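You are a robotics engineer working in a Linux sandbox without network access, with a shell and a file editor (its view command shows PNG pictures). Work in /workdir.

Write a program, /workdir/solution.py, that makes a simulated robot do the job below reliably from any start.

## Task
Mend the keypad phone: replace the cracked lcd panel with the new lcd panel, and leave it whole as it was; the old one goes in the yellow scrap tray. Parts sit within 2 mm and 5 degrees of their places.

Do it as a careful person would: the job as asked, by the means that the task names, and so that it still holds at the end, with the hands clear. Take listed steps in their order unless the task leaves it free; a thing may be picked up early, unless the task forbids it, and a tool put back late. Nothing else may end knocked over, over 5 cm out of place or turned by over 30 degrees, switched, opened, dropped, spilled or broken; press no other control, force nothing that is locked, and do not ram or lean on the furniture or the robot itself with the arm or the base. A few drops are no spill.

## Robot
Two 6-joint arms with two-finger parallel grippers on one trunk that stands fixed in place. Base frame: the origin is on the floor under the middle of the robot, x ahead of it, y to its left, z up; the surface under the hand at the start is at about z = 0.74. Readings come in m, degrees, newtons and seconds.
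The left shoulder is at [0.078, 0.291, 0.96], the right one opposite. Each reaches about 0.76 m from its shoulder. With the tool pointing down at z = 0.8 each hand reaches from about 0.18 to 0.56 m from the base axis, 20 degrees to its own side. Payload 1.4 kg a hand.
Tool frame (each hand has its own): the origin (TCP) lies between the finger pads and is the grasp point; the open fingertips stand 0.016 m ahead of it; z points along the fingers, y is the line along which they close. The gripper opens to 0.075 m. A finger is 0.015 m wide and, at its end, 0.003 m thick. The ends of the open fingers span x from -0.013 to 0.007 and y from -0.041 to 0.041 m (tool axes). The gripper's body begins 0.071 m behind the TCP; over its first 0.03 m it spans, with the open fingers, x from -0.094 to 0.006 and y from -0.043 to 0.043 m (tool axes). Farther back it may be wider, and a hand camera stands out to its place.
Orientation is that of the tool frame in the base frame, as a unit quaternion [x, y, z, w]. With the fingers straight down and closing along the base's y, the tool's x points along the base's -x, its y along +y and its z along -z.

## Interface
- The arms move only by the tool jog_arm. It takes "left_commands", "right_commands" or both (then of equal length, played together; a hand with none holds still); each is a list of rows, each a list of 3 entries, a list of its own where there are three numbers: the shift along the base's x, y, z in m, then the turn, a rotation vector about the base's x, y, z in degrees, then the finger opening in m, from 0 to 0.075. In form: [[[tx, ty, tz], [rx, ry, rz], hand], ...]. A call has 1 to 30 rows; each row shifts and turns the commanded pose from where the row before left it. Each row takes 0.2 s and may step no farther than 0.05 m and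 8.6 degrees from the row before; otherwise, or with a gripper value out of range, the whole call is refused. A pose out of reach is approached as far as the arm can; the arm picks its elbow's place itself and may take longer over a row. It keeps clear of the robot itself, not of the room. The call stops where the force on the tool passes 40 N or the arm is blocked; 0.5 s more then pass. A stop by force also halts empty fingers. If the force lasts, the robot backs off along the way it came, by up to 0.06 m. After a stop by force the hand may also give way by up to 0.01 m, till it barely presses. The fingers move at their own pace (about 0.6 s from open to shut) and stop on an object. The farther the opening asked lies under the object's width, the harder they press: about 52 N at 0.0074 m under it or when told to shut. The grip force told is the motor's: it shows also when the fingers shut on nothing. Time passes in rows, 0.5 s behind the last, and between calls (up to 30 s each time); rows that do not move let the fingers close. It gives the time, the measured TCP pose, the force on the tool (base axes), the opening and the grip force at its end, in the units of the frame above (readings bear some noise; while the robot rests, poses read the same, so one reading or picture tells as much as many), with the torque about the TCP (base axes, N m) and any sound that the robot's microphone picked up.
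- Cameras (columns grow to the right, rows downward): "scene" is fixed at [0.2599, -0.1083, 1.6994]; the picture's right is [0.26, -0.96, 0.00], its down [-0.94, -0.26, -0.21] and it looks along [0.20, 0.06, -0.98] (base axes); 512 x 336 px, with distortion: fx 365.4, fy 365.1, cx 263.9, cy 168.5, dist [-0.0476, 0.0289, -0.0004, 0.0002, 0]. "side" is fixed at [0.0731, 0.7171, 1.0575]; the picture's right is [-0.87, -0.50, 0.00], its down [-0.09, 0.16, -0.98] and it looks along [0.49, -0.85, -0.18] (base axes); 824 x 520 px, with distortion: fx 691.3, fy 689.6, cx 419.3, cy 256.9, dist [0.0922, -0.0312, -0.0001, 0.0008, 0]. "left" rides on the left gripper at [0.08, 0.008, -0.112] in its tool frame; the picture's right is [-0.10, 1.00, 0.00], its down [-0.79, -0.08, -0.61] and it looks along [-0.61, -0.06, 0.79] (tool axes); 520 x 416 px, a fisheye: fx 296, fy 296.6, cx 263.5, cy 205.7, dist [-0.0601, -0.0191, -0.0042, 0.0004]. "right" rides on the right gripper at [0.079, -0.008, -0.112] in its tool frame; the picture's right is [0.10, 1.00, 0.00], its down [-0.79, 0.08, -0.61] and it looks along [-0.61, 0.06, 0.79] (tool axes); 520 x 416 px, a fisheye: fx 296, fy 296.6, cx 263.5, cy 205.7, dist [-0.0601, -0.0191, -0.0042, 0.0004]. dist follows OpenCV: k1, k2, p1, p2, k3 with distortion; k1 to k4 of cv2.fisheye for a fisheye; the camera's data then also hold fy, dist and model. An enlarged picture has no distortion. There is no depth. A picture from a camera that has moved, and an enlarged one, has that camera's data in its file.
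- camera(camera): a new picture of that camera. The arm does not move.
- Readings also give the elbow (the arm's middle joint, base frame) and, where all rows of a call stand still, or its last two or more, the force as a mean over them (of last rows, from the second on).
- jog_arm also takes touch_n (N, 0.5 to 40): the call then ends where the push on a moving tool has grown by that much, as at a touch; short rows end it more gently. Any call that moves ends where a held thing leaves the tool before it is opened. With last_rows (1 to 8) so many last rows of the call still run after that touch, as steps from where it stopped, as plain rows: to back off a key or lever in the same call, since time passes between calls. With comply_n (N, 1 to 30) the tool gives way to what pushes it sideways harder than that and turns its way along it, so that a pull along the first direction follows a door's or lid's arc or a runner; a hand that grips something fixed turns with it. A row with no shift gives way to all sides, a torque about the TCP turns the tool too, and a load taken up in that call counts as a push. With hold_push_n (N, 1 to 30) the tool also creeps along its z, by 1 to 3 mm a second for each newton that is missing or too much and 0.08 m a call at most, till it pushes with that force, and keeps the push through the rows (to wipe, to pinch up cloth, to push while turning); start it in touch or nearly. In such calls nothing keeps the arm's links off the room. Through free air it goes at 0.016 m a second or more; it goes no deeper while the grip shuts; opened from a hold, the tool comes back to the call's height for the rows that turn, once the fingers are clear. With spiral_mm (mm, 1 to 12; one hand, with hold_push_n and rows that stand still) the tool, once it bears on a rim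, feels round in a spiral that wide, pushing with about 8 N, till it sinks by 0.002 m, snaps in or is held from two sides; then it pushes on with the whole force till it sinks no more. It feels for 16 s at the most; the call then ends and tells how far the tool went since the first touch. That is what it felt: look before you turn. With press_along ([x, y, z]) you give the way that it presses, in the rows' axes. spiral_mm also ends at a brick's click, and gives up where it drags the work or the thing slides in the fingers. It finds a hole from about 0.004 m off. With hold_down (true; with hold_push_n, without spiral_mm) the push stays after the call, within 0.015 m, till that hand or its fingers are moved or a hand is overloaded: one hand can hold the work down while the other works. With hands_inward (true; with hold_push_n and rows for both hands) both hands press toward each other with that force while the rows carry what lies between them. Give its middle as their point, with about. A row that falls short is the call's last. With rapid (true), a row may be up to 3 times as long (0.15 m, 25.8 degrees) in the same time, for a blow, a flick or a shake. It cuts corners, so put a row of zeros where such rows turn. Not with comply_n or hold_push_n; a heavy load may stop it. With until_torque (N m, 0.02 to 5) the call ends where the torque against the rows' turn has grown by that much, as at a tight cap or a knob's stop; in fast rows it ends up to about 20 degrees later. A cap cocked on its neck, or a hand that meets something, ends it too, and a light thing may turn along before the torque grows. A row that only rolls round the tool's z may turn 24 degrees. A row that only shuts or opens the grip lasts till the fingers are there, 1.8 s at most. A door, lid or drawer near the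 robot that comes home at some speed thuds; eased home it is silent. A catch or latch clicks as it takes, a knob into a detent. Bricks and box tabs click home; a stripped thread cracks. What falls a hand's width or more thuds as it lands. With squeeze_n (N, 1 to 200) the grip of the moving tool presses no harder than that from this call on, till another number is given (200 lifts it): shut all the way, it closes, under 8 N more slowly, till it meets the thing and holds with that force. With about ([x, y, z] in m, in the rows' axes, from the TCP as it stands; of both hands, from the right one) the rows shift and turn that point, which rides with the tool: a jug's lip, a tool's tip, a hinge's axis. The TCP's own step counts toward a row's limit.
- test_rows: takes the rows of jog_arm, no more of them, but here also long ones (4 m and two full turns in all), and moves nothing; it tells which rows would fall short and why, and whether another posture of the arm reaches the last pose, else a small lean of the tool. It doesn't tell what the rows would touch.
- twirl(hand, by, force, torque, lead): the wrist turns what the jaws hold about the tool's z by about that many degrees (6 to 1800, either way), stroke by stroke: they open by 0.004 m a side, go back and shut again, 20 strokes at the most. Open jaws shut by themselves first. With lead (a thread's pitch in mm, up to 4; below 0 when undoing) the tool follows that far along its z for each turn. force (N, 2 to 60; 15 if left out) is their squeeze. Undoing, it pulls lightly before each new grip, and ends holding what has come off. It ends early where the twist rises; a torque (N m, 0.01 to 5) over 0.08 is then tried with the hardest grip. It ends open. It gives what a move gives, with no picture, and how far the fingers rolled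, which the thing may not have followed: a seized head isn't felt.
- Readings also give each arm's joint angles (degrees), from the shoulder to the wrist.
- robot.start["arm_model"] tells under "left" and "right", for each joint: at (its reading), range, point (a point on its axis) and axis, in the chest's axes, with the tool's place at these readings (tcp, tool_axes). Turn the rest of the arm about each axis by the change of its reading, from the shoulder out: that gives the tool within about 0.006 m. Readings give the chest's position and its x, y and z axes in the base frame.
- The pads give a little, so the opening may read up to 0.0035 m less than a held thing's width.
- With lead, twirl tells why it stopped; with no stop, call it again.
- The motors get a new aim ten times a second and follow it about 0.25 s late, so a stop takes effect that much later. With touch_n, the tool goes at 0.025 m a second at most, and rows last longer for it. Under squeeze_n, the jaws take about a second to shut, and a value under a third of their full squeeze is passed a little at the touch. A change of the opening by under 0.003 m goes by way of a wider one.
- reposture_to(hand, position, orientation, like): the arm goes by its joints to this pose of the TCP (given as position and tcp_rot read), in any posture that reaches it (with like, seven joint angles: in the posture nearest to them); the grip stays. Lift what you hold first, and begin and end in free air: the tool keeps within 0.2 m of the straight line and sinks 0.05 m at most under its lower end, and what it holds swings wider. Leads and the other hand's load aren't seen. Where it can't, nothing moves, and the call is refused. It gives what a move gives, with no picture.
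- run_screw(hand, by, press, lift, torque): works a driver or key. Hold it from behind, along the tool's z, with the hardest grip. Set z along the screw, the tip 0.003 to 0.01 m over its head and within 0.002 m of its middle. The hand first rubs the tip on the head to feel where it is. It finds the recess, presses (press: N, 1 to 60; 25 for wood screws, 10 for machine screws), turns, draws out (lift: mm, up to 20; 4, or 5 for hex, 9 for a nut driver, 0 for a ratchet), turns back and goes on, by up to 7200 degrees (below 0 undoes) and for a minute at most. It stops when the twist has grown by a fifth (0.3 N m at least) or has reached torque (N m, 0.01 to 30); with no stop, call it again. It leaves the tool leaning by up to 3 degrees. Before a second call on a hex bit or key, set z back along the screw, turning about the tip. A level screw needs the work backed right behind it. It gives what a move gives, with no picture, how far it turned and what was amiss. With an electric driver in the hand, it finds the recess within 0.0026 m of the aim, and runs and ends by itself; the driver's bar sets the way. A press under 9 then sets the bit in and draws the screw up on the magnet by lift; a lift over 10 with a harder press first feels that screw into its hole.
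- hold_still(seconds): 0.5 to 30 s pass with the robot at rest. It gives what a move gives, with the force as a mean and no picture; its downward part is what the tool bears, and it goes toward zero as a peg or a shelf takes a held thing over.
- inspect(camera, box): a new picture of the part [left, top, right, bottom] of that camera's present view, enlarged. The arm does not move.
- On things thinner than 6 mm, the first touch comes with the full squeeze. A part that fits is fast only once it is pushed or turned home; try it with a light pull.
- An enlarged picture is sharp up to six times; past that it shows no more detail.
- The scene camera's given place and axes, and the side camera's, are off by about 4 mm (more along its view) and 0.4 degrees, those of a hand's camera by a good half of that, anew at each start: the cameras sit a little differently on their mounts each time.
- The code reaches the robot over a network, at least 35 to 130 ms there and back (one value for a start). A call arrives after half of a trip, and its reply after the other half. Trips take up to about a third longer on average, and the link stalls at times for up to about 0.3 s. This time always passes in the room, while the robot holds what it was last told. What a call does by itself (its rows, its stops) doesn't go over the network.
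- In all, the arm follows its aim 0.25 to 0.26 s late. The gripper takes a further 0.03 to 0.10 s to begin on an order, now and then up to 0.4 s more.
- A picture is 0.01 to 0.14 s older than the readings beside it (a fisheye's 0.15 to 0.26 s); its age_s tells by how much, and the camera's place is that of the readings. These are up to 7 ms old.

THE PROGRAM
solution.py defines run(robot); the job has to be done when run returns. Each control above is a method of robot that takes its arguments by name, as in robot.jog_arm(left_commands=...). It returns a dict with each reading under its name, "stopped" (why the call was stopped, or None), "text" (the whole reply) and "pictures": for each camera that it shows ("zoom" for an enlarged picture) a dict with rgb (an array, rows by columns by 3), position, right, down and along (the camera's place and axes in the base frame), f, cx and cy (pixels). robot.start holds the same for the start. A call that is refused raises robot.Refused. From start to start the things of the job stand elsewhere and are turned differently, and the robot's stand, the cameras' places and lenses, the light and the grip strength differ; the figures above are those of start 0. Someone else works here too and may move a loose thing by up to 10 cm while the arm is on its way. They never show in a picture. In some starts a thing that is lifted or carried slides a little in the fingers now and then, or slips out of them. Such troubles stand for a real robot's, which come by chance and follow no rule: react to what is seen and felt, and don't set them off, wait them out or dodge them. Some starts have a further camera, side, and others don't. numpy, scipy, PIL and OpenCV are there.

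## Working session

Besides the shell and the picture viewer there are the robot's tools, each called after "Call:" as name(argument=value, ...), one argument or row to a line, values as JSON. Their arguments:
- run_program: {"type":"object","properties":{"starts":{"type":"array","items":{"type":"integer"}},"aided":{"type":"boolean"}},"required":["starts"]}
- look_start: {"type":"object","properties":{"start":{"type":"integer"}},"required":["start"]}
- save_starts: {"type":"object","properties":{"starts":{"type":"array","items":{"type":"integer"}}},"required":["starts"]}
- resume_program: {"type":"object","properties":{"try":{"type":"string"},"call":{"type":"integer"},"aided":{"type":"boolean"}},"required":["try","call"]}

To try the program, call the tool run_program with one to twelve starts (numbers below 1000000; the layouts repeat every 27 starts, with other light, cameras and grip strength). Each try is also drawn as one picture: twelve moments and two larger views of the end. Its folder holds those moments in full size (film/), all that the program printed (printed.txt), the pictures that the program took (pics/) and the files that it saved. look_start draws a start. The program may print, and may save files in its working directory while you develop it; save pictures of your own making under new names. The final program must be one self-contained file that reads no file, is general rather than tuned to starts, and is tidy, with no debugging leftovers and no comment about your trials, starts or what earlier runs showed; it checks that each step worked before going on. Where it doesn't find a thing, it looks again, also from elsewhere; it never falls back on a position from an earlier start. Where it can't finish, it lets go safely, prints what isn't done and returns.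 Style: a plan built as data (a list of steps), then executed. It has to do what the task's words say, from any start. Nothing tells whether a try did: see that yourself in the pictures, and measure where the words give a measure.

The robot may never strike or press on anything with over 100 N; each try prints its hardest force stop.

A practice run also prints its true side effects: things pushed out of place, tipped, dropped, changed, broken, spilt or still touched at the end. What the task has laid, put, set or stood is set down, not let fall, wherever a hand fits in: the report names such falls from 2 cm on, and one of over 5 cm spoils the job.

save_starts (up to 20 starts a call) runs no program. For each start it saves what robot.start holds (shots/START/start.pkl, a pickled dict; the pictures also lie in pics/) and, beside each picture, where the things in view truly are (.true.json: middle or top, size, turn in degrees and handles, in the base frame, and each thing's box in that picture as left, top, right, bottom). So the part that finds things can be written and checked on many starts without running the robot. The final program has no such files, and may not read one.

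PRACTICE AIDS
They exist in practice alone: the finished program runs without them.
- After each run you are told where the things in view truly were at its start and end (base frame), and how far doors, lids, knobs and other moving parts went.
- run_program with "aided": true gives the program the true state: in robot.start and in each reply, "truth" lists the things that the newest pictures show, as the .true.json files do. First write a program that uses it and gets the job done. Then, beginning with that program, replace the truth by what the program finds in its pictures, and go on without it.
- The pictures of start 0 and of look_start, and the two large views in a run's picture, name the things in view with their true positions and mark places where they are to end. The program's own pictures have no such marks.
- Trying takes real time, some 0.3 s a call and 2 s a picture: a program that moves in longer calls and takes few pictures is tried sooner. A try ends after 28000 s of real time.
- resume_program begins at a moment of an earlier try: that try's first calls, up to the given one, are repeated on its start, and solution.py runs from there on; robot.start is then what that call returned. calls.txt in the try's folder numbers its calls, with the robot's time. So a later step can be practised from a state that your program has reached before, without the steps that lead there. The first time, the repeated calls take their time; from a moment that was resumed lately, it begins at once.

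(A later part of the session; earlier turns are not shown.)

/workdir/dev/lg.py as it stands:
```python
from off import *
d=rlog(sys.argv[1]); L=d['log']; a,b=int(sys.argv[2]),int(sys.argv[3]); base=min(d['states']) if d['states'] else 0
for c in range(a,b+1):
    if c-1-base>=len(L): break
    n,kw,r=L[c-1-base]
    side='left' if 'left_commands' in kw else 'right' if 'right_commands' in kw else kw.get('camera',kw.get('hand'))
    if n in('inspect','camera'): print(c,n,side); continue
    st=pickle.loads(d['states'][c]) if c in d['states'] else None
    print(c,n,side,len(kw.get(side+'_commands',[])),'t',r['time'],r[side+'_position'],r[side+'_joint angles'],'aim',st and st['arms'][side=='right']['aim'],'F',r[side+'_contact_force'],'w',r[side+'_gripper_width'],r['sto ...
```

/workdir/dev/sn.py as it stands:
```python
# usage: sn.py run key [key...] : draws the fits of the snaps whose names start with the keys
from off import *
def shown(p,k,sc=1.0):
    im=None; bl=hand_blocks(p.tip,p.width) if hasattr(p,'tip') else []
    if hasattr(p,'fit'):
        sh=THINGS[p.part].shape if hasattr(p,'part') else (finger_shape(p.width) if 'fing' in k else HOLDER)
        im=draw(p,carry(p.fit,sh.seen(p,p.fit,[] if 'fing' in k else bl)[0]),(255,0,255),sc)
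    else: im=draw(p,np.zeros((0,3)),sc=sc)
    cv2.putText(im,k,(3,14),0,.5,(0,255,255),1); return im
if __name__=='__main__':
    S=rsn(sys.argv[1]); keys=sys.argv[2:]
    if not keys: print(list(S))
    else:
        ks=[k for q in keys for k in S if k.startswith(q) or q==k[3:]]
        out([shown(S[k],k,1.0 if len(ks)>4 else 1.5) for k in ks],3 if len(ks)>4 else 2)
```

View /workdir/v/m.jpg

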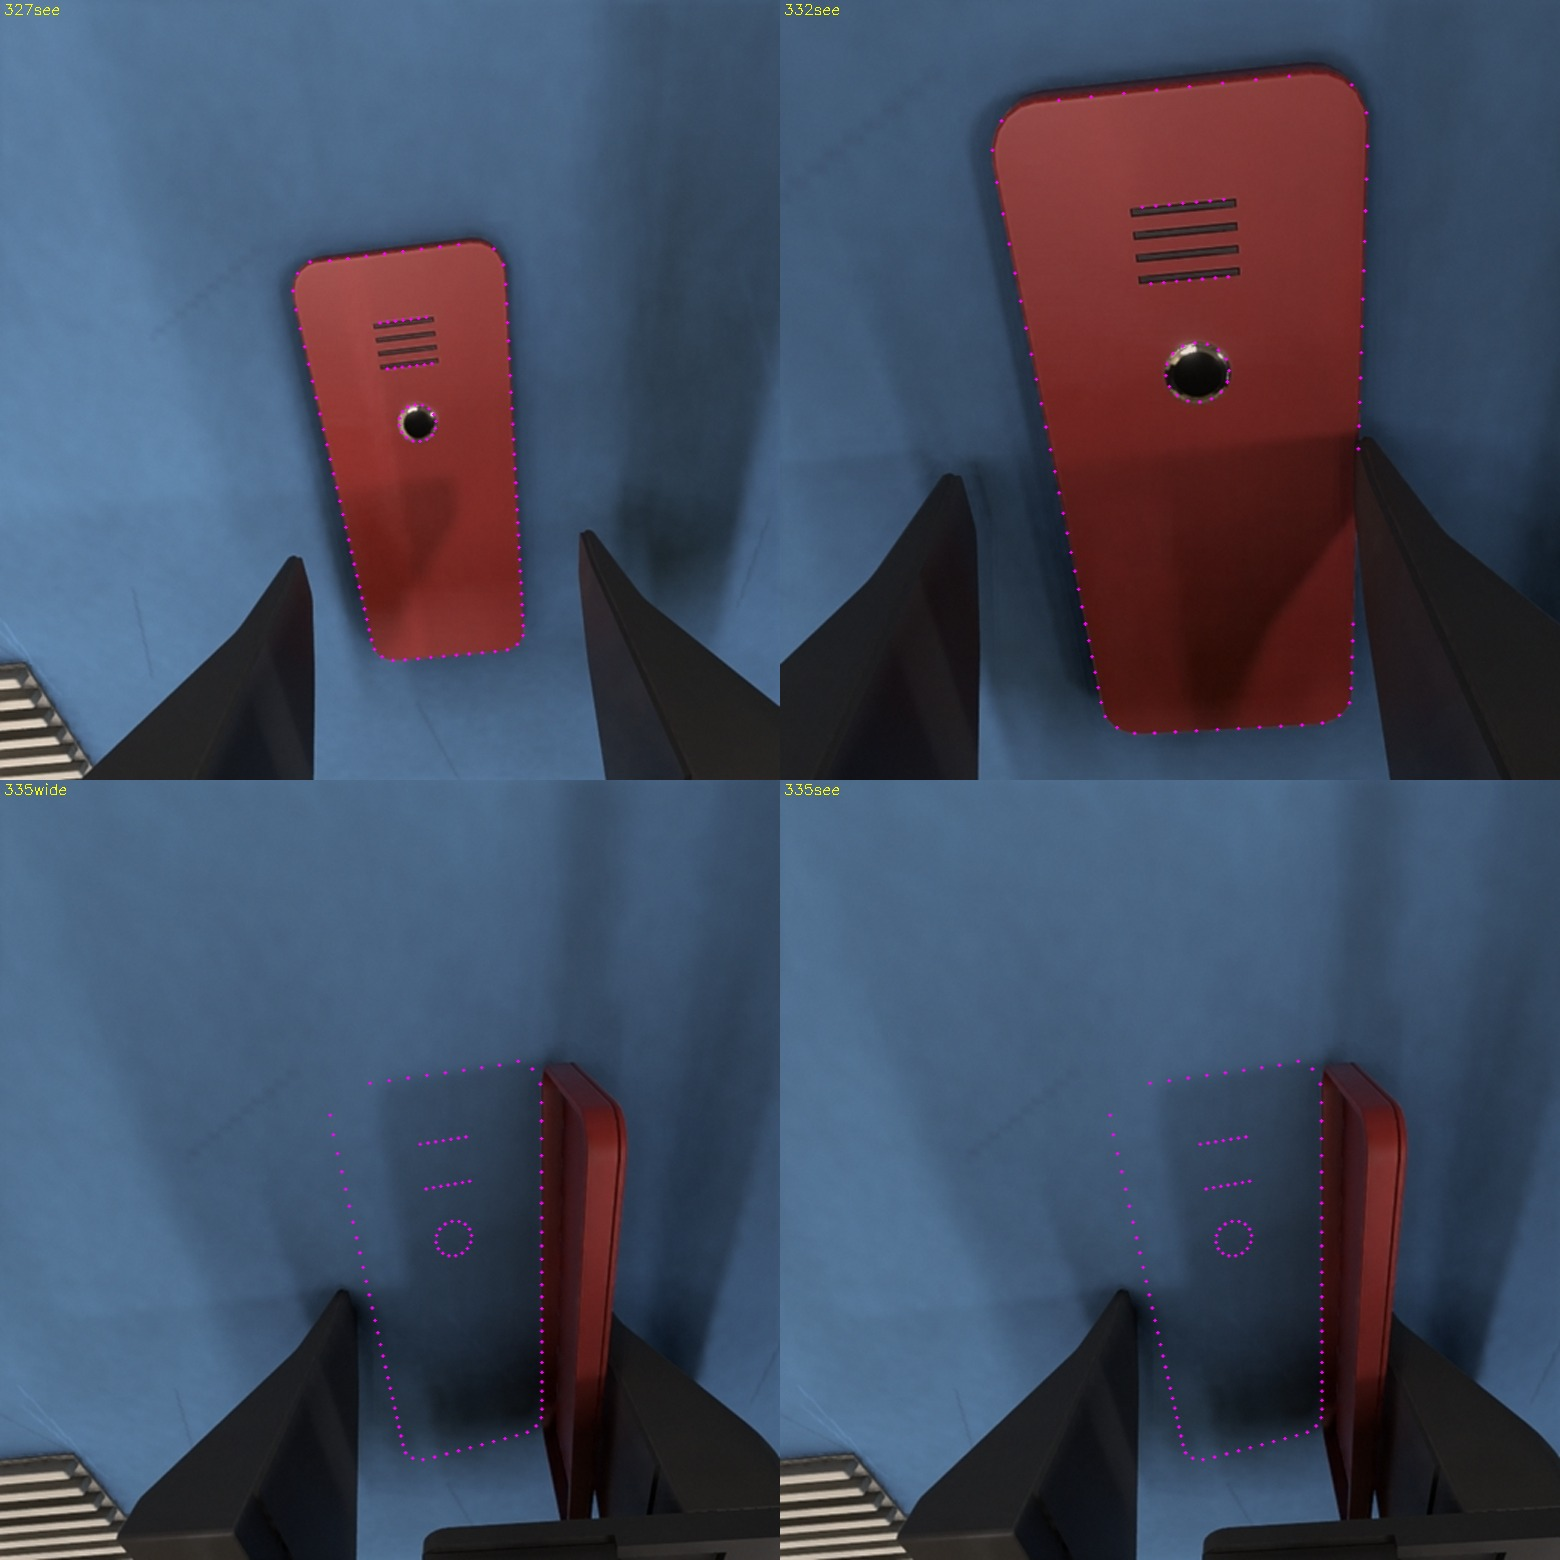

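```bash
cd /workdir; for d in runs/068* runs/070*; do awk -v d=$(basename $d) '/^PICK/{p=$2" "$3; c=0} /^   land /{l=1; next} l&&/^  see/{ if ($0 ~ /seat *$/) print d, $0; l=0}' $d/trace.txt | grep -a "housing" | cut -c1-170; done; grep -av "^search\|^  outline" runs/070_start85/trace.txt | sed -n 25,140p | cut -c1-220
```

```text
068_start64   see rear housing 0.94 170 moved [ 0.44 -0.14 -1.85  0.19  0.29 -0.00] at [386.89 121.09 738.15] tilt 0.34 seat 
068_start64   see rear housing 0.91 154 moved [-0.87 -0.23 -1.59  0.05  0.16 -0.01] at [386.18 122.45 737.13] tilt 0.5 seat 
068_start65   see rear housing 0.97 182 moved [ 0.51  0.81 -2.57  0.76  0.32  0.04] at [370.81 150.14 737.43] tilt 0.82 seat 
068_start65   see rear housing 0.93 173 moved [-0.71  0.34 -1.09 -0.00  0.17  0.12] at [370.24 150.35 736.35] tilt 1.05 seat 
068_start66   see rear housing 0.94 167 moved [-0.22  0.25 -2.19  0.10  0.30  0.01] at [374.50 191.75 737.81] tilt 0.32 seat 
068_start66   see rear housing 0.92 156 moved [-0.37 -0.07 -0.30  0.07  0.15 -0.02] at [374.99 191.29 737.35] tilt 0.39 seat 
068_start67   see rear housing 0.94 167 moved [-0.15 -0.33 -1.11 -0.09  0.30 -0.08] at [372.48 195.23 738.89] tilt 0.32 seat 
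068_start67   see rear housing 0.94 160 moved [-0.62  0.21 -0.80  0.09  0.21 -0.04] at [372.46 195.21 737.57] tilt 0.46 seat 
068_start68   see rear housing 0.94 176 moved [ 0.43  0.35 -1.75  0.23  0.14  0.09] at [372.55 124.23 738.25] tilt 0.27 seat 
068_start68   see rear housing 0.88 159 moved [-0.45  0.15 -0.42 -0.06 -0.11  0.05] at [371.29 123.17 737.78] tilt 0.5 seat 
068_start69   see rear housing 0.94 167 moved [ 0.65  0.25 -1.24  0.10  0.16  0.10] at [380.90 195.28 738.76] tilt 0.19 seat 
068_start69   see rear housing 0.95 161 moved [-0.65  0.26 -1.10  0.01  0.11  0.04] at [380.51 194.30 738.35] tilt 0.25 seat 
068_start70   see rear housing 0.99 186 moved [-0.37 -0.41 -3.49  0.54  0.41 -0.15] at [392.68 118.66 736.51] tilt 0.68 seat 
068_start70   see rear housing 0.92 171 moved [-0.49  0.33 -0.72  0.01  0.14  0.02] at [391.51 119.12 736.54] tilt 1.15 seat 
068_start71   see rear housing 0.94 168 moved [ 0.27 -0.21 -1.50  0.07  0.24 -0.05] at [385.99 119.82 738.50] tilt 0.25 seat 
068_start71   see rear housing 0.94 159 moved [-0.49  0.12 -0.49 -0.03  0.16  0.09] at [385.28 120.03 738.10] tilt 0.58 seat 
068_start72   see rear housing 0.93 175 moved [-0.09  0.07 -1.90  0.49  0.22 -0.05] at [378.50 140.75 738.10] tilt 0.54 seat 
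068_start72   see rear housing 0.88 166 moved [-0.58  0.27 -0.48  0.02  0.08  0.07] at [377.12 139.66 737.54] tilt 0.52 seat 
068_start73   see rear housing 0.94 168 moved [ 0.30 -0.26 -1.57 -0.02  0.32 -0.03] at [382.49 121.87 738.43] tilt 0.32 seat 
068_start73   see rear housing 0.94 160 moved [-0.24  0.06 -0.75  0.01  0.24  0.02] at [381.54 122.15 737.30] tilt 0.6 seat 
068_start74   see rear housing 0.92 163 moved [ 0.33 -0.37 -1.50  0.11 -0.05 -0.08] at [381.19 124.49 738.50] tilt 0.12 seat 
068_start74   see rear housing 0.89 151 moved [ 0.20  1.05 -1.02  0.03  0.18  0.20] at [379.61 126.58 736.83] tilt 0.77 seat 
068_start75   see rear housing 0.94 168 moved [ 0.01 -0.45 -2.42  0.25 -0.11 -0.15] at [379.25 184.33 737.58] tilt 0.27 seat 
068_start75   see rear housing 0.88 149 moved [-0.59 -0.16 -0.04  0.14  0.13 -0.05] at [377.97 183.90 737.74] tilt 0.28 seat 
070_start76   see rear housing 0.94 167 moved [ 0.19  0.25 -0.99  0.23  0.26  0.07] at [374.97 312.64 739.01] tilt 0.34 seat 
070_start76   see rear housing 0.95 162 moved [-0.70  0.29 -0.82  0.00  0.13  0.05] at [374.83 313.09 738.10] tilt 0.44 seat 
070_start77   see rear housing 0.93 166 moved [-0.09 -0.43 -1.51  0.08  0.13 -0.03] at [372.81 192.24 738.49] tilt 0.16 seat 
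070_start77   see rear housing 0.96 164 moved [ 0.09  0.93 -0.55  0.09  0.15  0.18] at [372.65 192.16 737.55] tilt 0.3 seat 
070_start78   see rear housing 0.92 165 moved [ 0.17  0.11 -1.65  0.17  0.17  0.00] at [376.77 122.26 738.35] tilt 0.24 seat 
070_start78   see rear housing 0.92 157 moved [-0.87 -0.26 -1.03  0.10  0.16 -0.12] at [375.11 122.46 737.21] tilt 0.56 seat 
070_start79   see rear housing 0.91 171 moved [ 0.18  0.44 -1.94  0.40  0.23 -0.03] at [378.53 128.64 738.06] tilt 0.46 seat 
070_start79   see rear housing 0.88 158 moved [-0.31 -0.14 -0.40  0.04  0.01 -0.04] at [378.76 129.13 737.62] tilt 0.46 seat 
070_start80   see rear housing 0.94 168 moved [-0.17  0.27 -1.60  0.25  0.13 -0.00] at [376.89 133.49 738.40] tilt 0.28 seat 
070_start80   see rear housing 0.92 157 moved [-0.90  0.04 -0.70  0.07  0.25 -0.05] at [376.78 134.97 737.69] tilt 0.62 seat 
070_start81   see rear housing 0.88 149 moved [-0.60 -0.05 -1.23  0.03  0.04  0.07] at [377.82 159.86 737.16] tilt 0.66 seat 
070_start82   see rear housing 0.96 180 moved [ 0.54  0.35 -2.09  0.68  0.16  0.04] at [374.90 124.26 737.91] tilt 0.7 seat 
070_start82   see rear housing 0.93 175 moved [-0.59  0.54 -1.47  0.02  0.12  0.04] at [373.79 123.96 736.05] tilt 0.9 seat 
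070_start83   see rear housing 0.93 166 moved [ 0.43 -0.16 -1.27  0.06  0.03  0.01] at [372.59 193.94 738.73] tilt 0.06 seat 
070_start83   see rear housing 0.92 156 moved [-0.65 -0.52 -0.91  0.07  0.14 -0.11] at [372.26 194.67 737.64] tilt 0.32 seat 
070_start83   see rear housing 0.89 152 moved [-0.68 -0.26 -1.16  0.09  0.09 -0.06] at [425.24 170.39 737.64] tilt 0.58 seat 
070_start84   see rear housing 0.92 164 moved [ 0.23  0.33 -2.03  0.34  0.49  0.10] at [376.90 164.13 737.97] tilt 0.6 seat 
070_start84   see rear housing 0.93 158 moved [-0.98  0.17 -0.84  0.14  0.25 -0.08] at [376.70 165.58 737.27] tilt 0.62 seat 
070_start86   see rear housing 0.92 165 moved [-0.04  0.04 -1.82  0.32  0.43  0.02] at [380.14 194.40 738.18] tilt 0.54 seat 
070_start86   see rear housing 0.95 161 moved [-0.65 -0.32 -0.74  0.06  0.05 -0.10] at [379.57 193.86 737.61] tilt 0.45 seat 
070_start87   see rear housing 0.93 167 moved [ 0.21 -0.10 -1.40  0.20  0.38 -0.01] at [376.85 190.08 738.60] tilt 0.43 seat 
070_start87   see rear housing 0.94 159 moved [-0.98 -0.44 -0.28 -0.11  0.41 -0.06] at [376.05 188.27 738.03] tilt 0.56 seat 
SET DOWN cover [302.00 196.00 740.00] n 37
  load cover 0.9 80 w 47.2 moved [-0.03 -0.00  0.04 -0.10 -0.21  0.07] held [ 0.04  1.25  1.34  0.62  0.59 -0.01]
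   land 7.78 7.78 z 740.15 ahead [-0.11  1.27 -0.09  0.20  0.00 -0.00] lag 1.08 push 0.54 F [-0.9, 0.3, 1.7]
   land 7.78 11.78 z 739.64 ahead [-0.19  1.92  0.13 -0.01 -0.01  0.01] lag 1.08 push 0.54 F [-1.2, 1.0, 7.3]
  see cover 0.91 97 moved [ 0.18  0.38 -0.90  0.13  0.52 -0.06] at [300.91 195.78 739.10] tilt 0.54 seat 
===== take off the rear housing n 49
direct 2.0 left (270, 0)
PICK rear housing left (270, 0) n 49
  sync left 0.97 164 [ 0.53  0.26  0.28  0.17 -0.14  0.07]
  see rear housing 0.89 159 moved [ 0.01  0.20 -0.70  0.15  0.07  0.16] at [527.31  98.88 766.30] tilt 0.17 seat [ 0.01  0.20 -0.70  0.15  0.07  0.16]
  sync left 0.91 136 [-0.85 -0.06 -0.38 -0.02  0.13 -0.11]
  see rear housing 0.92 156 moved [ 0.06  0.08 -0.09 -0.08 -0.14 -0.04] at [527.37  98.96 766.21] tilt 0.1 seat [ 0.07  0.28 -0.79  0.07 -0.07  0.12]
  lined [ 1.26 -0.24 -0.62  0.30 -0.90  0.18] n 58
  sync left 0.91 136 [-0.46 -1.68  0.32  0.01 -0.13 -0.03]
  see rear housing 0.92 156 moved [-0.06 -0.04  0.07 -0.02 -0.11 -0.01] at [527.31  98.93 766.28] tilt 0.19 seat [ 0.02  0.24 -0.72  0.05 -0.18  0.11]
  grip 47.4 n 61 [-0.00  0.80  0.40  0.94 -0.10 -0.13]
  [call 62] None pop
  load rear housing 0.84 131 w 47.4 moved [-0.17  0.01  0.21  0.02  0.38  0.05] held [ 0.17 -0.39  1.41 -0.90 -0.11  0.10]
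SET DOWN rear housing [376.00 164.00 740.00] n 63
  [call 64] stopped in row 12 (left hand): the held thing left the tool; the commanded pose is now the measured one None
TROUBLE take off the rear housing the left arm was stopped: stopped in row 12 (left hand): the held thing left the tool; the commanded pose is now the measured one n 64
  poor 0.42 [489.39 117.81 735.52]
  wide 0.9 108 [490.36 108.85 754.56]
  see rear housing 0.9 108 moved [ -1.21  -0.00  14.56   0.91 -40.65  -3.91] at [490.36 108.85 754.56] tilt 40.65 seat 
TIDY rear housing [-36.90  10.29  14.56] [ -0.16 -40.65  -1.03] left (270, 0) crowding 0 n 83
PICK rear housing left (270, 0) n 83
  see rear housing 0.86 130 moved [ 1.77 -1.75  0.31  0.03 -0.38  0.24] at [492.14 107.11 754.87] tilt 41.03 seat 
  see rear housing 0.81 127 moved [ 3.64 -2.11  0.00 -0.12 -1.46 -1.99] at [495.77 105.00 754.87] tilt 42.49 seat 
  lined [ 0.08 -0.35  1.09  0.16 -0.11 -0.07] n 101
  see rear housing 0.77 124 moved [ 2.52 -1.74 -0.07 -0.16 -2.38 -0.20] at [498.29 103.26 754.80] tilt 44.87 seat 
  lined [-0.38 -0.38  2.16 -0.42 -0.79  0.07] n 112
  see rear housing 0.75 122 moved [ 2.00 -1.83  1.28 -0.18 -5.11  0.95] at [500.29 101.42 756.08] tilt 49.99 seat 
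  [call 123] stopped in row 2 (left hand): the force on the tool passed its limit at 40 N (the readings are from after the stop); the commanded pose is now the measured one None
TROUBLE take off the rear housing the left arm was stopped: stopped in row 2 (left hand): the force on the tool passed its limit at 40 N (the readings are from after the stop); the commanded pose is now the measured one 
  poor 0.52 [496.95  99.91 755.62]
  wide 0.59 78 [522.79  97.05 774.05]
  see rear housing 0.59 78 moved [22.50 -4.37 17.97  5.81 62.55  8.08] at [522.79  97.05 774.05] tilt 14.39 seat 
TROUBLE take off the rear housing the rear housing is not where it was n 130
  wide 0.6 70 0.6 71
TROUBLE take off the rear housing the left hand's camera does not make out the holder n 161
  wide 0.66 77 0.66 77
  sync left 0.66 77 [ 0.34  2.17 -0.69  0.10 -0.03  0.19]
  see rear housing 0.75 72 moved [ 11.69  -4.13  19.49  -5.19   4.72 -34.29] at [527.95  93.92 759.49] tilt 6.92 seat [ 0.65 -4.77 -7.51 -3.72  5.83 -4.06]
TIDY rear housing [ 0.64 -4.77 19.49] [-3.71  5.84 -3.87] left (270, 0) crowding 0 n 165
  home? [ -3.01  -2.74  -1.25   4.65  -3.26  -9.00  -3.38  -6.28  -6.02   4.28  -6.80 -13.77]
PICK rear housing left (270, 0) n 165
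  wide 0.72 131 0.72 131
  sync left 0.72 131 [-0.69 -1.99  0.64 -0.10 -0.10 -0.22]
  poor 0.52 [533.89  98.31 757.94]
  wide 0.52 98 [532.21  98.95 766.24]
  see rear housing 0.52 98 moved [ 4.26  5.03  6.75 15.90 -2.42  5.83] at [532.21  98.95 766.24] tilt 12.5 seat [ 4.91  0.26 -0.76 11.94  3.73  2.52]
TROUBLE take off the rear housing the rear housing is not where it was n 168
  poor 0.62 [491.89  89.82 731.12]
  wide 0.58 67 [498.76 109.47 760.48]
  see rear housing 0.62 72 moved [  6.93 -24.21  -8.88 -22.35  20.41  -8.59] at [491.89  89.82 731.12] tilt 30.23 seat 
TROUBLE take off the rear housing the rear housing is not where it was n 215
  wide 0.76 136 0.77 139
  sync left 0.77 139 [ 0.35  0.19  0.42 -0.21  0.36  0.02]
  poor 0.49 [525.01  98.42 767.34]
  wide 0.57 86 [526.86 102.39 761.17]
  see rear housing 0.57 86 moved [12.13  1.13 21.17  8.91  6.98 10.00] at [526.86 102.39 761.17] tilt 11.3 seat [-0.43  3.70 -5.83  8.51  7.44  3.87]
TROUBLE take off the rear housing the rear housing is not where it was n 239
GAVE UP
```

View /workdir/runs/070_start85/film.png

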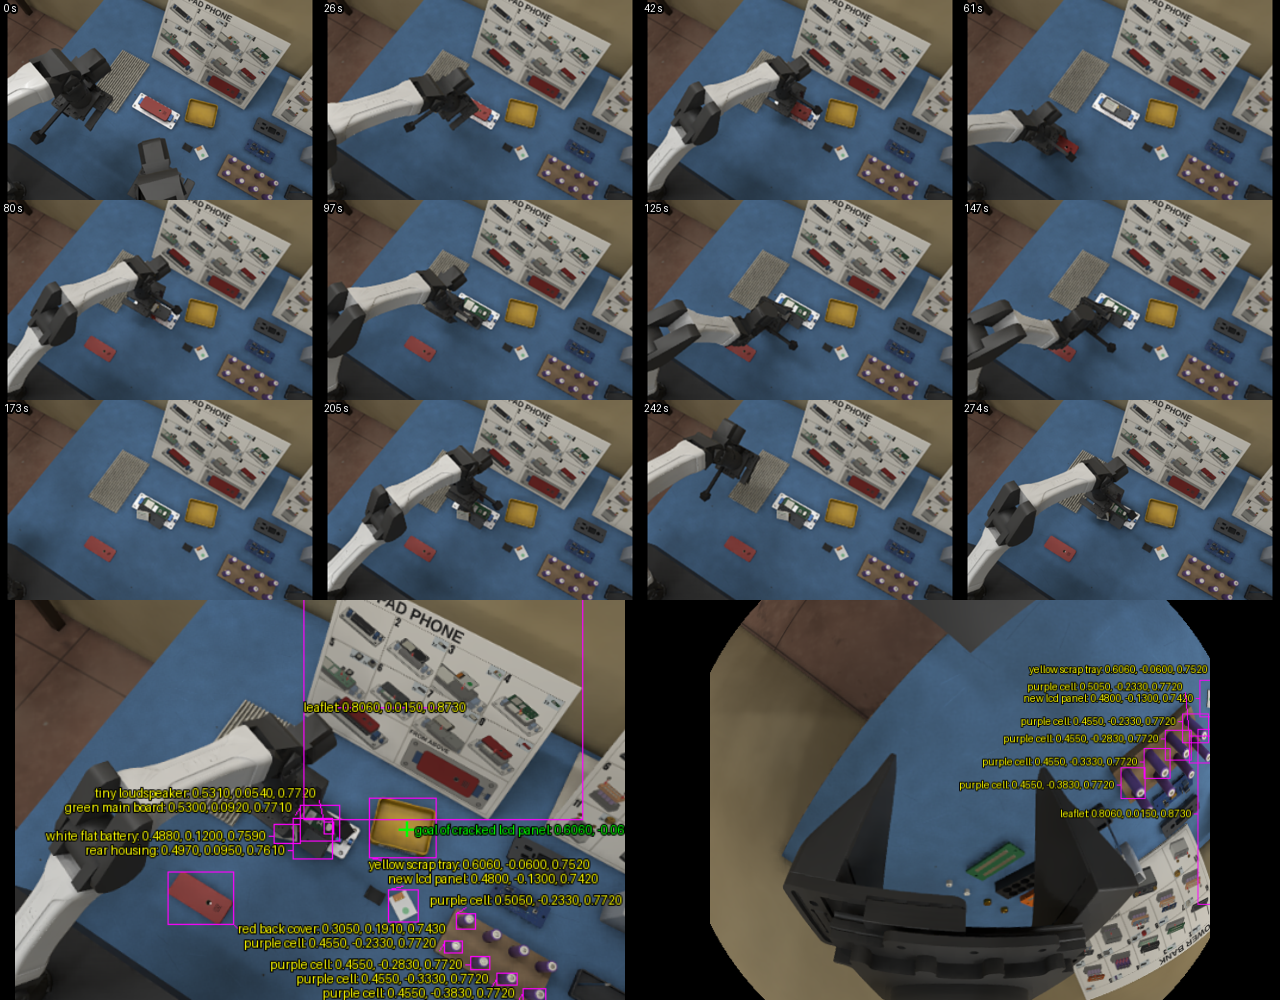

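```bash
cd /workdir/dev; python3 sn.py 070_start85 | tr ',' '\n' | tr -d "\n' " | sed 's/\([a-z]\)\([0-9]\)/\1 \2/g' ; echo; python3 lg.py 070_start85 82 130 | cut -c1-200
```

```text
[002fingers_left 004fingers_right 009found 010found 012phone 015phone 017phone 017see 020phone 020see 023phone 023see 031phone 031see 033phone 033see 037load 040load 049see 051phone 051see 055phone 055see 059phone 059see 063load 075found 076found 077found 078found 079found 080found 083wide 083see 085see 091see 102see 113see 130wide 130see 138found 139found 140found 141found 142found 143found 146found 147found 148found 149found 150found 151found 154found 155found 156found 157found 158found 159found 161phone 165phone 165see 167phone 168wide 168see 176found 177found 178found 179found 180found 181found 184found 185found 186found 187found 188found 189found 192found 193found 194found 195found 196found 197found 200found 201found 202found 203found 204found 205found 208found 209found 210found 211found 212found 215wide 215see 223found 224found 225found 226found 227found 228found 231found 232found 233found 234found 235found 236found 238phone 239wide 239see]
82 inspect left
83 inspect left
84 jog_arm left 15 t 118.0 [0.4755, 0.1004, 0.8095] [25.5, 28.0, 0.0, 129.1, -16.6, 103.7, 107.9] aim [ 25.51  27.58 128.60 -17.31 103.80 107.81] F [0.8, 0.1, -0.2] w 0.0547  []
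85 inspect left
86 jog_arm left 5 t 120.0 [0.4813, 0.0968, 0.7992] [25.7, 31.2, 0.0, 128.9, -21.0, 104.0, 108.1] aim [ 25.82  30.90 128.55 -21.06 104.33 108.13] F [0.4, 0.4, 0.2] w 0.0547  []
87 jog_arm left 2 t 121.1 [0.4812, 0.0969, 0.7923] [25.7, 32.6, 0.0, 128.9, -22.3, 104.1, 108.1] aim [ 25.74  31.85 128.59 -22.40 104.13 108.03] F [0.6, -0.6, -1.2] w 0.0547  []
88 jog_arm left 2 t 122.0 [0.4831, 0.0967, 0.792] [25.7, 33.0, 0.0, 128.9, -23.3, 104.1, 108.2] aim [ 25.74  32.95 128.60 -23.67 104.17 108.07] F [-1.0, 0.8, 0.3] w 0.0547  []
89 jog_arm left 2 t 123.0 [0.4841, 0.0966, 0.7888] [25.7, 33.8, 0.0, 128.9, -24.4, 104.2, 108.2] aim [ 25.74  33.48 128.61 -24.71 104.30 108.17] F [0.1, -0.7, -0.5] w 0.0547  []
90 jog_arm left 2 t 124.0 [0.4859, 0.0956, 0.7885] [25.8, 34.3, 0.0, 128.9, -25.5, 104.4, 108.4] aim [ 25.83  34.16 128.61 -25.84 104.43 108.28] F [-1.1, 1.6, 0.6] w 0.0547  []
91 inspect left
92 jog_arm left 2 t 125.7 [0.486, 0.0949, 0.7885] [25.7, 34.4, 0.0, 128.9, -25.9, 104.3, 107.0] aim [ 25.73  34.51 128.60 -26.98 104.21 107.34] F [-2.9, 1.3, 1.7] w 0.0547  []
93 jog_arm left 2 t 126.7 [0.4865, 0.0958, 0.7884] [25.5, 34.5, 0.0, 128.9, -26.2, 104.0, 106.5] aim [ 25.66  34.74 128.59 -27.50 104.03 106.64] F [-4.1, 2.1, 4.2] w 0.0547  []
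94 jog_arm left 2 t 127.7 [0.4866, 0.0953, 0.7883] [25.5, 34.6, 0.0, 128.9, -26.5, 104.0, 106.2] aim [ 25.57  34.94 128.62 -27.91 103.81 106.41] F [-3.4, 1.0, 5.8] w 0.0549  []
95 jog_arm left 2 t 128.6 [0.487, 0.0951, 0.7881] [25.5, 34.6, 0.0, 128.9, -26.6, 103.9, 106.2] aim [ 25.60  35.17 128.63 -28.33 103.74 106.35] F [-5.0, 3.6, 6.8] w 0.0549  []
96 jog_arm left 2 t 129.6 [0.4872, 0.0949, 0.7881] [25.5, 34.7, 0.0, 129.0, -26.9, 103.9, 106.2] aim [ 25.57  35.35 128.61 -28.55 103.62 106.35] F [-5.8, 2.5, 6.5] w 0.0549  []
97 jog_arm left 2 t 130.6 [0.4873, 0.0944, 0.788] [25.5, 34.8, 0.0, 129.0, -27.2, 103.9, 106.2] aim [ 25.58  35.56 128.68 -29.01 103.54 106.35] F [-6.3, 3.8, 8.4] w 0.0549  []
98 jog_arm left 2 t 131.7 [0.4876, 0.0937, 0.788] [25.5, 34.9, 0.0, 129.0, -27.4, 103.6, 106.2] aim [ 25.55  35.78 128.71 -29.29 103.36 106.35] F [-7.9, 3.3, 9.2] w 0.0549  []
99 jog_arm left 2 t 132.7 [0.4876, 0.0934, 0.7879] [25.6, 35.0, 0.0, 129.2, -28.1, 103.7, 106.2] aim [ 25.57  35.93 128.68 -29.31 103.42 106.36] F [-8.1, 3.2, 9.0] w 0.0549  []
100 jog_arm left 2 t 133.7 [0.4879, 0.0934, 0.7879] [25.3, 35.1, 0.0, 129.3, -28.6, 103.0, 106.0] aim [ 25.46  36.08 128.84 -29.83 103.17 106.26] F [-7.3, 3.6, 8.3] w 0.0549  []
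101 jog_arm left 2 t 134.7 [0.4881, 0.0936, 0.7878] [25.3, 35.2, 0.0, 129.4, -28.9, 103.1, 106.0] aim [ 25.40  36.20 128.94 -30.10 103.10 106.23] F [-8.1, 3.1, 9.0] w 0.0549  []
102 inspect left
103 jog_arm left 2 t 136.1 [0.4881, 0.0937, 0.7888] [25.4, 35.2, 0.0, 129.9, -29.9, 103.5, 105.9] aim [ 25.51  35.47 129.46 -30.23 103.54 105.93] F [-3.3, 1.5, 4.9] w 0.0549  []
104 jog_arm left 2 t 137.1 [0.4881, 0.0932, 0.7886] [25.6, 35.3, 0.0, 129.9, -30.1, 103.8, 105.7] aim [ 25.66  35.75 129.66 -31.31 103.94 105.74] F [-4.1, 1.5, 5.0] w 0.0549  []
105 jog_arm left 2 t 138.1 [0.4885, 0.0932, 0.7885] [25.6, 35.4, 0.0, 129.9, -30.3, 103.9, 105.7] aim [ 25.77  35.97 129.66 -31.63 104.19 105.69] F [-5.6, 2.0, 6.6] w 0.0549  []
106 jog_arm left 2 t 139.1 [0.4884, 0.0933, 0.7885] [25.7, 35.5, 0.0, 130.0, -30.9, 104.1, 105.7] aim [ 25.84  36.19 129.65 -31.97 104.35 105.67] F [-6.1, 3.1, 8.2] w 0.0549  []
107 jog_arm left 2 t 140.3 [0.4886, 0.0929, 0.7885] [25.7, 35.7, 0.0, 130.1, -31.3, 104.1, 105.5] aim [ 25.81  36.42 129.78 -32.63 104.29 105.60] F [-7.0, 2.6, 9.0] w 0.0549  []
108 jog_arm left 2 t 141.2 [0.4886, 0.0922, 0.7881] [25.8, 35.8, 0.0, 130.2, -31.7, 104.1, 105.5] aim [ 25.82  36.69 129.84 -33.16 104.31 105.59] F [-8.2, 3.9, 10.4] w 0.0549  []
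109 jog_arm left 2 t 142.2 [0.4886, 0.092, 0.788] [25.8, 35.9, 0.0, 130.3, -32.3, 104.1, 105.6] aim [ 25.91  36.95 129.91 -33.67 104.47 105.70] F [-8.7, 4.2, 10.6] w 0.0549  []
110 jog_arm left 2 t 143.2 [0.4887, 0.092, 0.788] [25.8, 36.1, 0.0, 130.5, -33.0, 104.1, 105.6] aim [ 25.82  37.21 130.03 -34.35 104.39 105.66] F [-9.6, 4.0, 12.0] w 0.0549  []
111 jog_arm left 2 t 144.2 [0.4888, 0.0921, 0.788] [25.7, 36.3, 0.0, 130.9, -34.2, 103.9, 105.5] aim [ 25.68  37.44 130.17 -34.97 104.18 105.67] F [-10.8, 4.6, 11.6] w 0.0549  []
112 jog_arm left 2 t 145.2 [0.4888, 0.0919, 0.7881] [25.5, 36.4, 0.0, 131.2, -35.0, 103.3, 105.3] aim [ 25.47  37.65 130.44 -35.93 103.79 105.50] F [-10.6, 4.9, 10.6] w 0.0549  []
113 inspect left
114 jog_arm left 2 t 146.7 [0.4882, 0.092, 0.7893] [25.8, 36.5, 0.0, 131.9, -36.7, 104.1, 105.3] aim [ 25.81  36.70 131.39 -36.28 104.01 105.39] F [-2.9, 1.5, 3.0] w 0.0549  []
115 jog_arm left 2 t 147.6 [0.4877, 0.0919, 0.7894] [26.1, 36.7, 0.0, 132.4, -38.1, 104.8, 105.4] aim [ 26.10  36.97 131.92 -37.83 104.77 105.45] F [-2.1, 2.1, 2.3] w 0.0549  []
116 jog_arm left 2 t 148.6 [0.4883, 0.0929, 0.7891] [26.5, 36.9, 0.0, 132.4, -38.3, 106.1, 105.5] aim [ 26.47  37.39 132.20 -39.16 105.69 105.58] F [-2.8, 0.5, 5.2] w 0.0549  []
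117 jog_arm left 2 t 149.6 [0.4879, 0.0914, 0.7887] [26.8, 37.1, 0.0, 132.5, -38.6, 106.5, 105.6] aim [ 26.72  37.65 132.19 -39.49 106.46 105.67] F [-5.7, 2.8, 7.6] w 0.0549  []
118 jog_arm left 2 t 150.7 [0.488, 0.0914, 0.7886] [26.9, 37.2, 0.0, 132.6, -39.1, 106.9, 105.6] aim [ 26.88  37.91 132.22 -39.95 106.74 105.74] F [-6.9, 3.5, 8.5] w 0.0549  []
119 jog_arm left 2 t 151.7 [0.4882, 0.0917, 0.7886] [26.9, 37.4, 0.0, 132.8, -39.9, 107.0, 105.6] aim [ 26.94  38.17 132.34 -40.54 106.93 105.78] F [-8.4, 4.7, 9.8] w 0.0549  []
120 jog_arm left 2 t 152.6 [0.4885, 0.0923, 0.7887] [26.8, 37.6, 0.0, 132.9, -40.4, 107.0, 105.6] aim [ 26.91  38.44 132.49 -41.44 106.89 105.79] F [-8.2, 3.2, 9.5] w 0.0549  []
121 jog_arm left 2 t 153.6 [0.4885, 0.0924, 0.7888] [26.8, 37.8, 0.0, 133.2, -41.4, 107.0, 105.6] aim [ 26.83  38.69 132.60 -42.05 106.80 105.77] F [-9.7, 5.4, 10.1] w 0.0549  []
122 jog_arm left 2 t 154.6 [0.4882, 0.0918, 0.7888] [26.8, 38.1, 0.0, 133.5, -42.5, 106.8, 105.4] aim [ 26.76  38.99 132.81 -43.11 106.60 105.72] F [-9.5, 3.9, 8.8] w 0.0549  []
123 jog_arm left 2 t 155.7 [0.491, 0.0902, 0.7826] [26.9, 39.9, 0.0, 132.6, -43.6, 106.9, 105.7] aim [ 26.89  39.89 132.63 -43.59 106.89 105.69] F [1.6, -1.1, -1.4] w 0.0549 stopped in row 2 (left han
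124 reposture_to left 0 t 156.5 [0.4911, 0.0903, 0.7827] [26.9, 39.9, 0.0, 132.6, -43.7, 106.9, 105.7] aim [ 26.86  39.80 132.13 -44.12 106.72 105.92] F [-1.1, 1.5, -0.1] w 0.0549  []
125 reposture_to right 0 t 157.3 [0.1946, -0.4656, 0.9572] [-50.5, -3.0, 0.0, 112.7, 70.3, 90.9, 1.1] aim [-50.41  -3.45 113.02  70.15  90.98   1.09] F [0.9, 0.7, 0.2] w 0.0753  []
126 jog_arm left 1 t 158.3 [0.4934, 0.0896, 0.7862] [26.9, 39.8, 0.0, 132.5, -44.3, 107.1, 105.7] aim [ 26.86  39.80 132.13 -44.12 106.72 105.92] F [-1.1, 1.1, 1.3] w 0.0632  []
127 jog_arm left 6 t 160.1 [0.4951, 0.089, 0.8053] [26.8, 35.6, 0.0, 132.5, -40.0, 107.1, 105.7] aim [ 26.87  35.43 132.52 -40.25 106.93 105.91] F [-0.2, -0.2, -0.4] w 0.0633  []
128 jog_arm left 17 t 164.2 [0.5037, 0.0972, 0.817] [14.4, 48.5, 0.0, 77.9, 48.3, 74.5, 101.9] aim [ 14.38  48.01  77.79  48.10  74.20 101.94] F [-0.4, -0.8, -0.7] w 0.0747  []
129 inspect left
130 inspect left
```

```bash
cd /workdir/dev; python3 sn.py 070_start85 083see 085see 091see 102see 113see 130see
```

```text
(no output)
```

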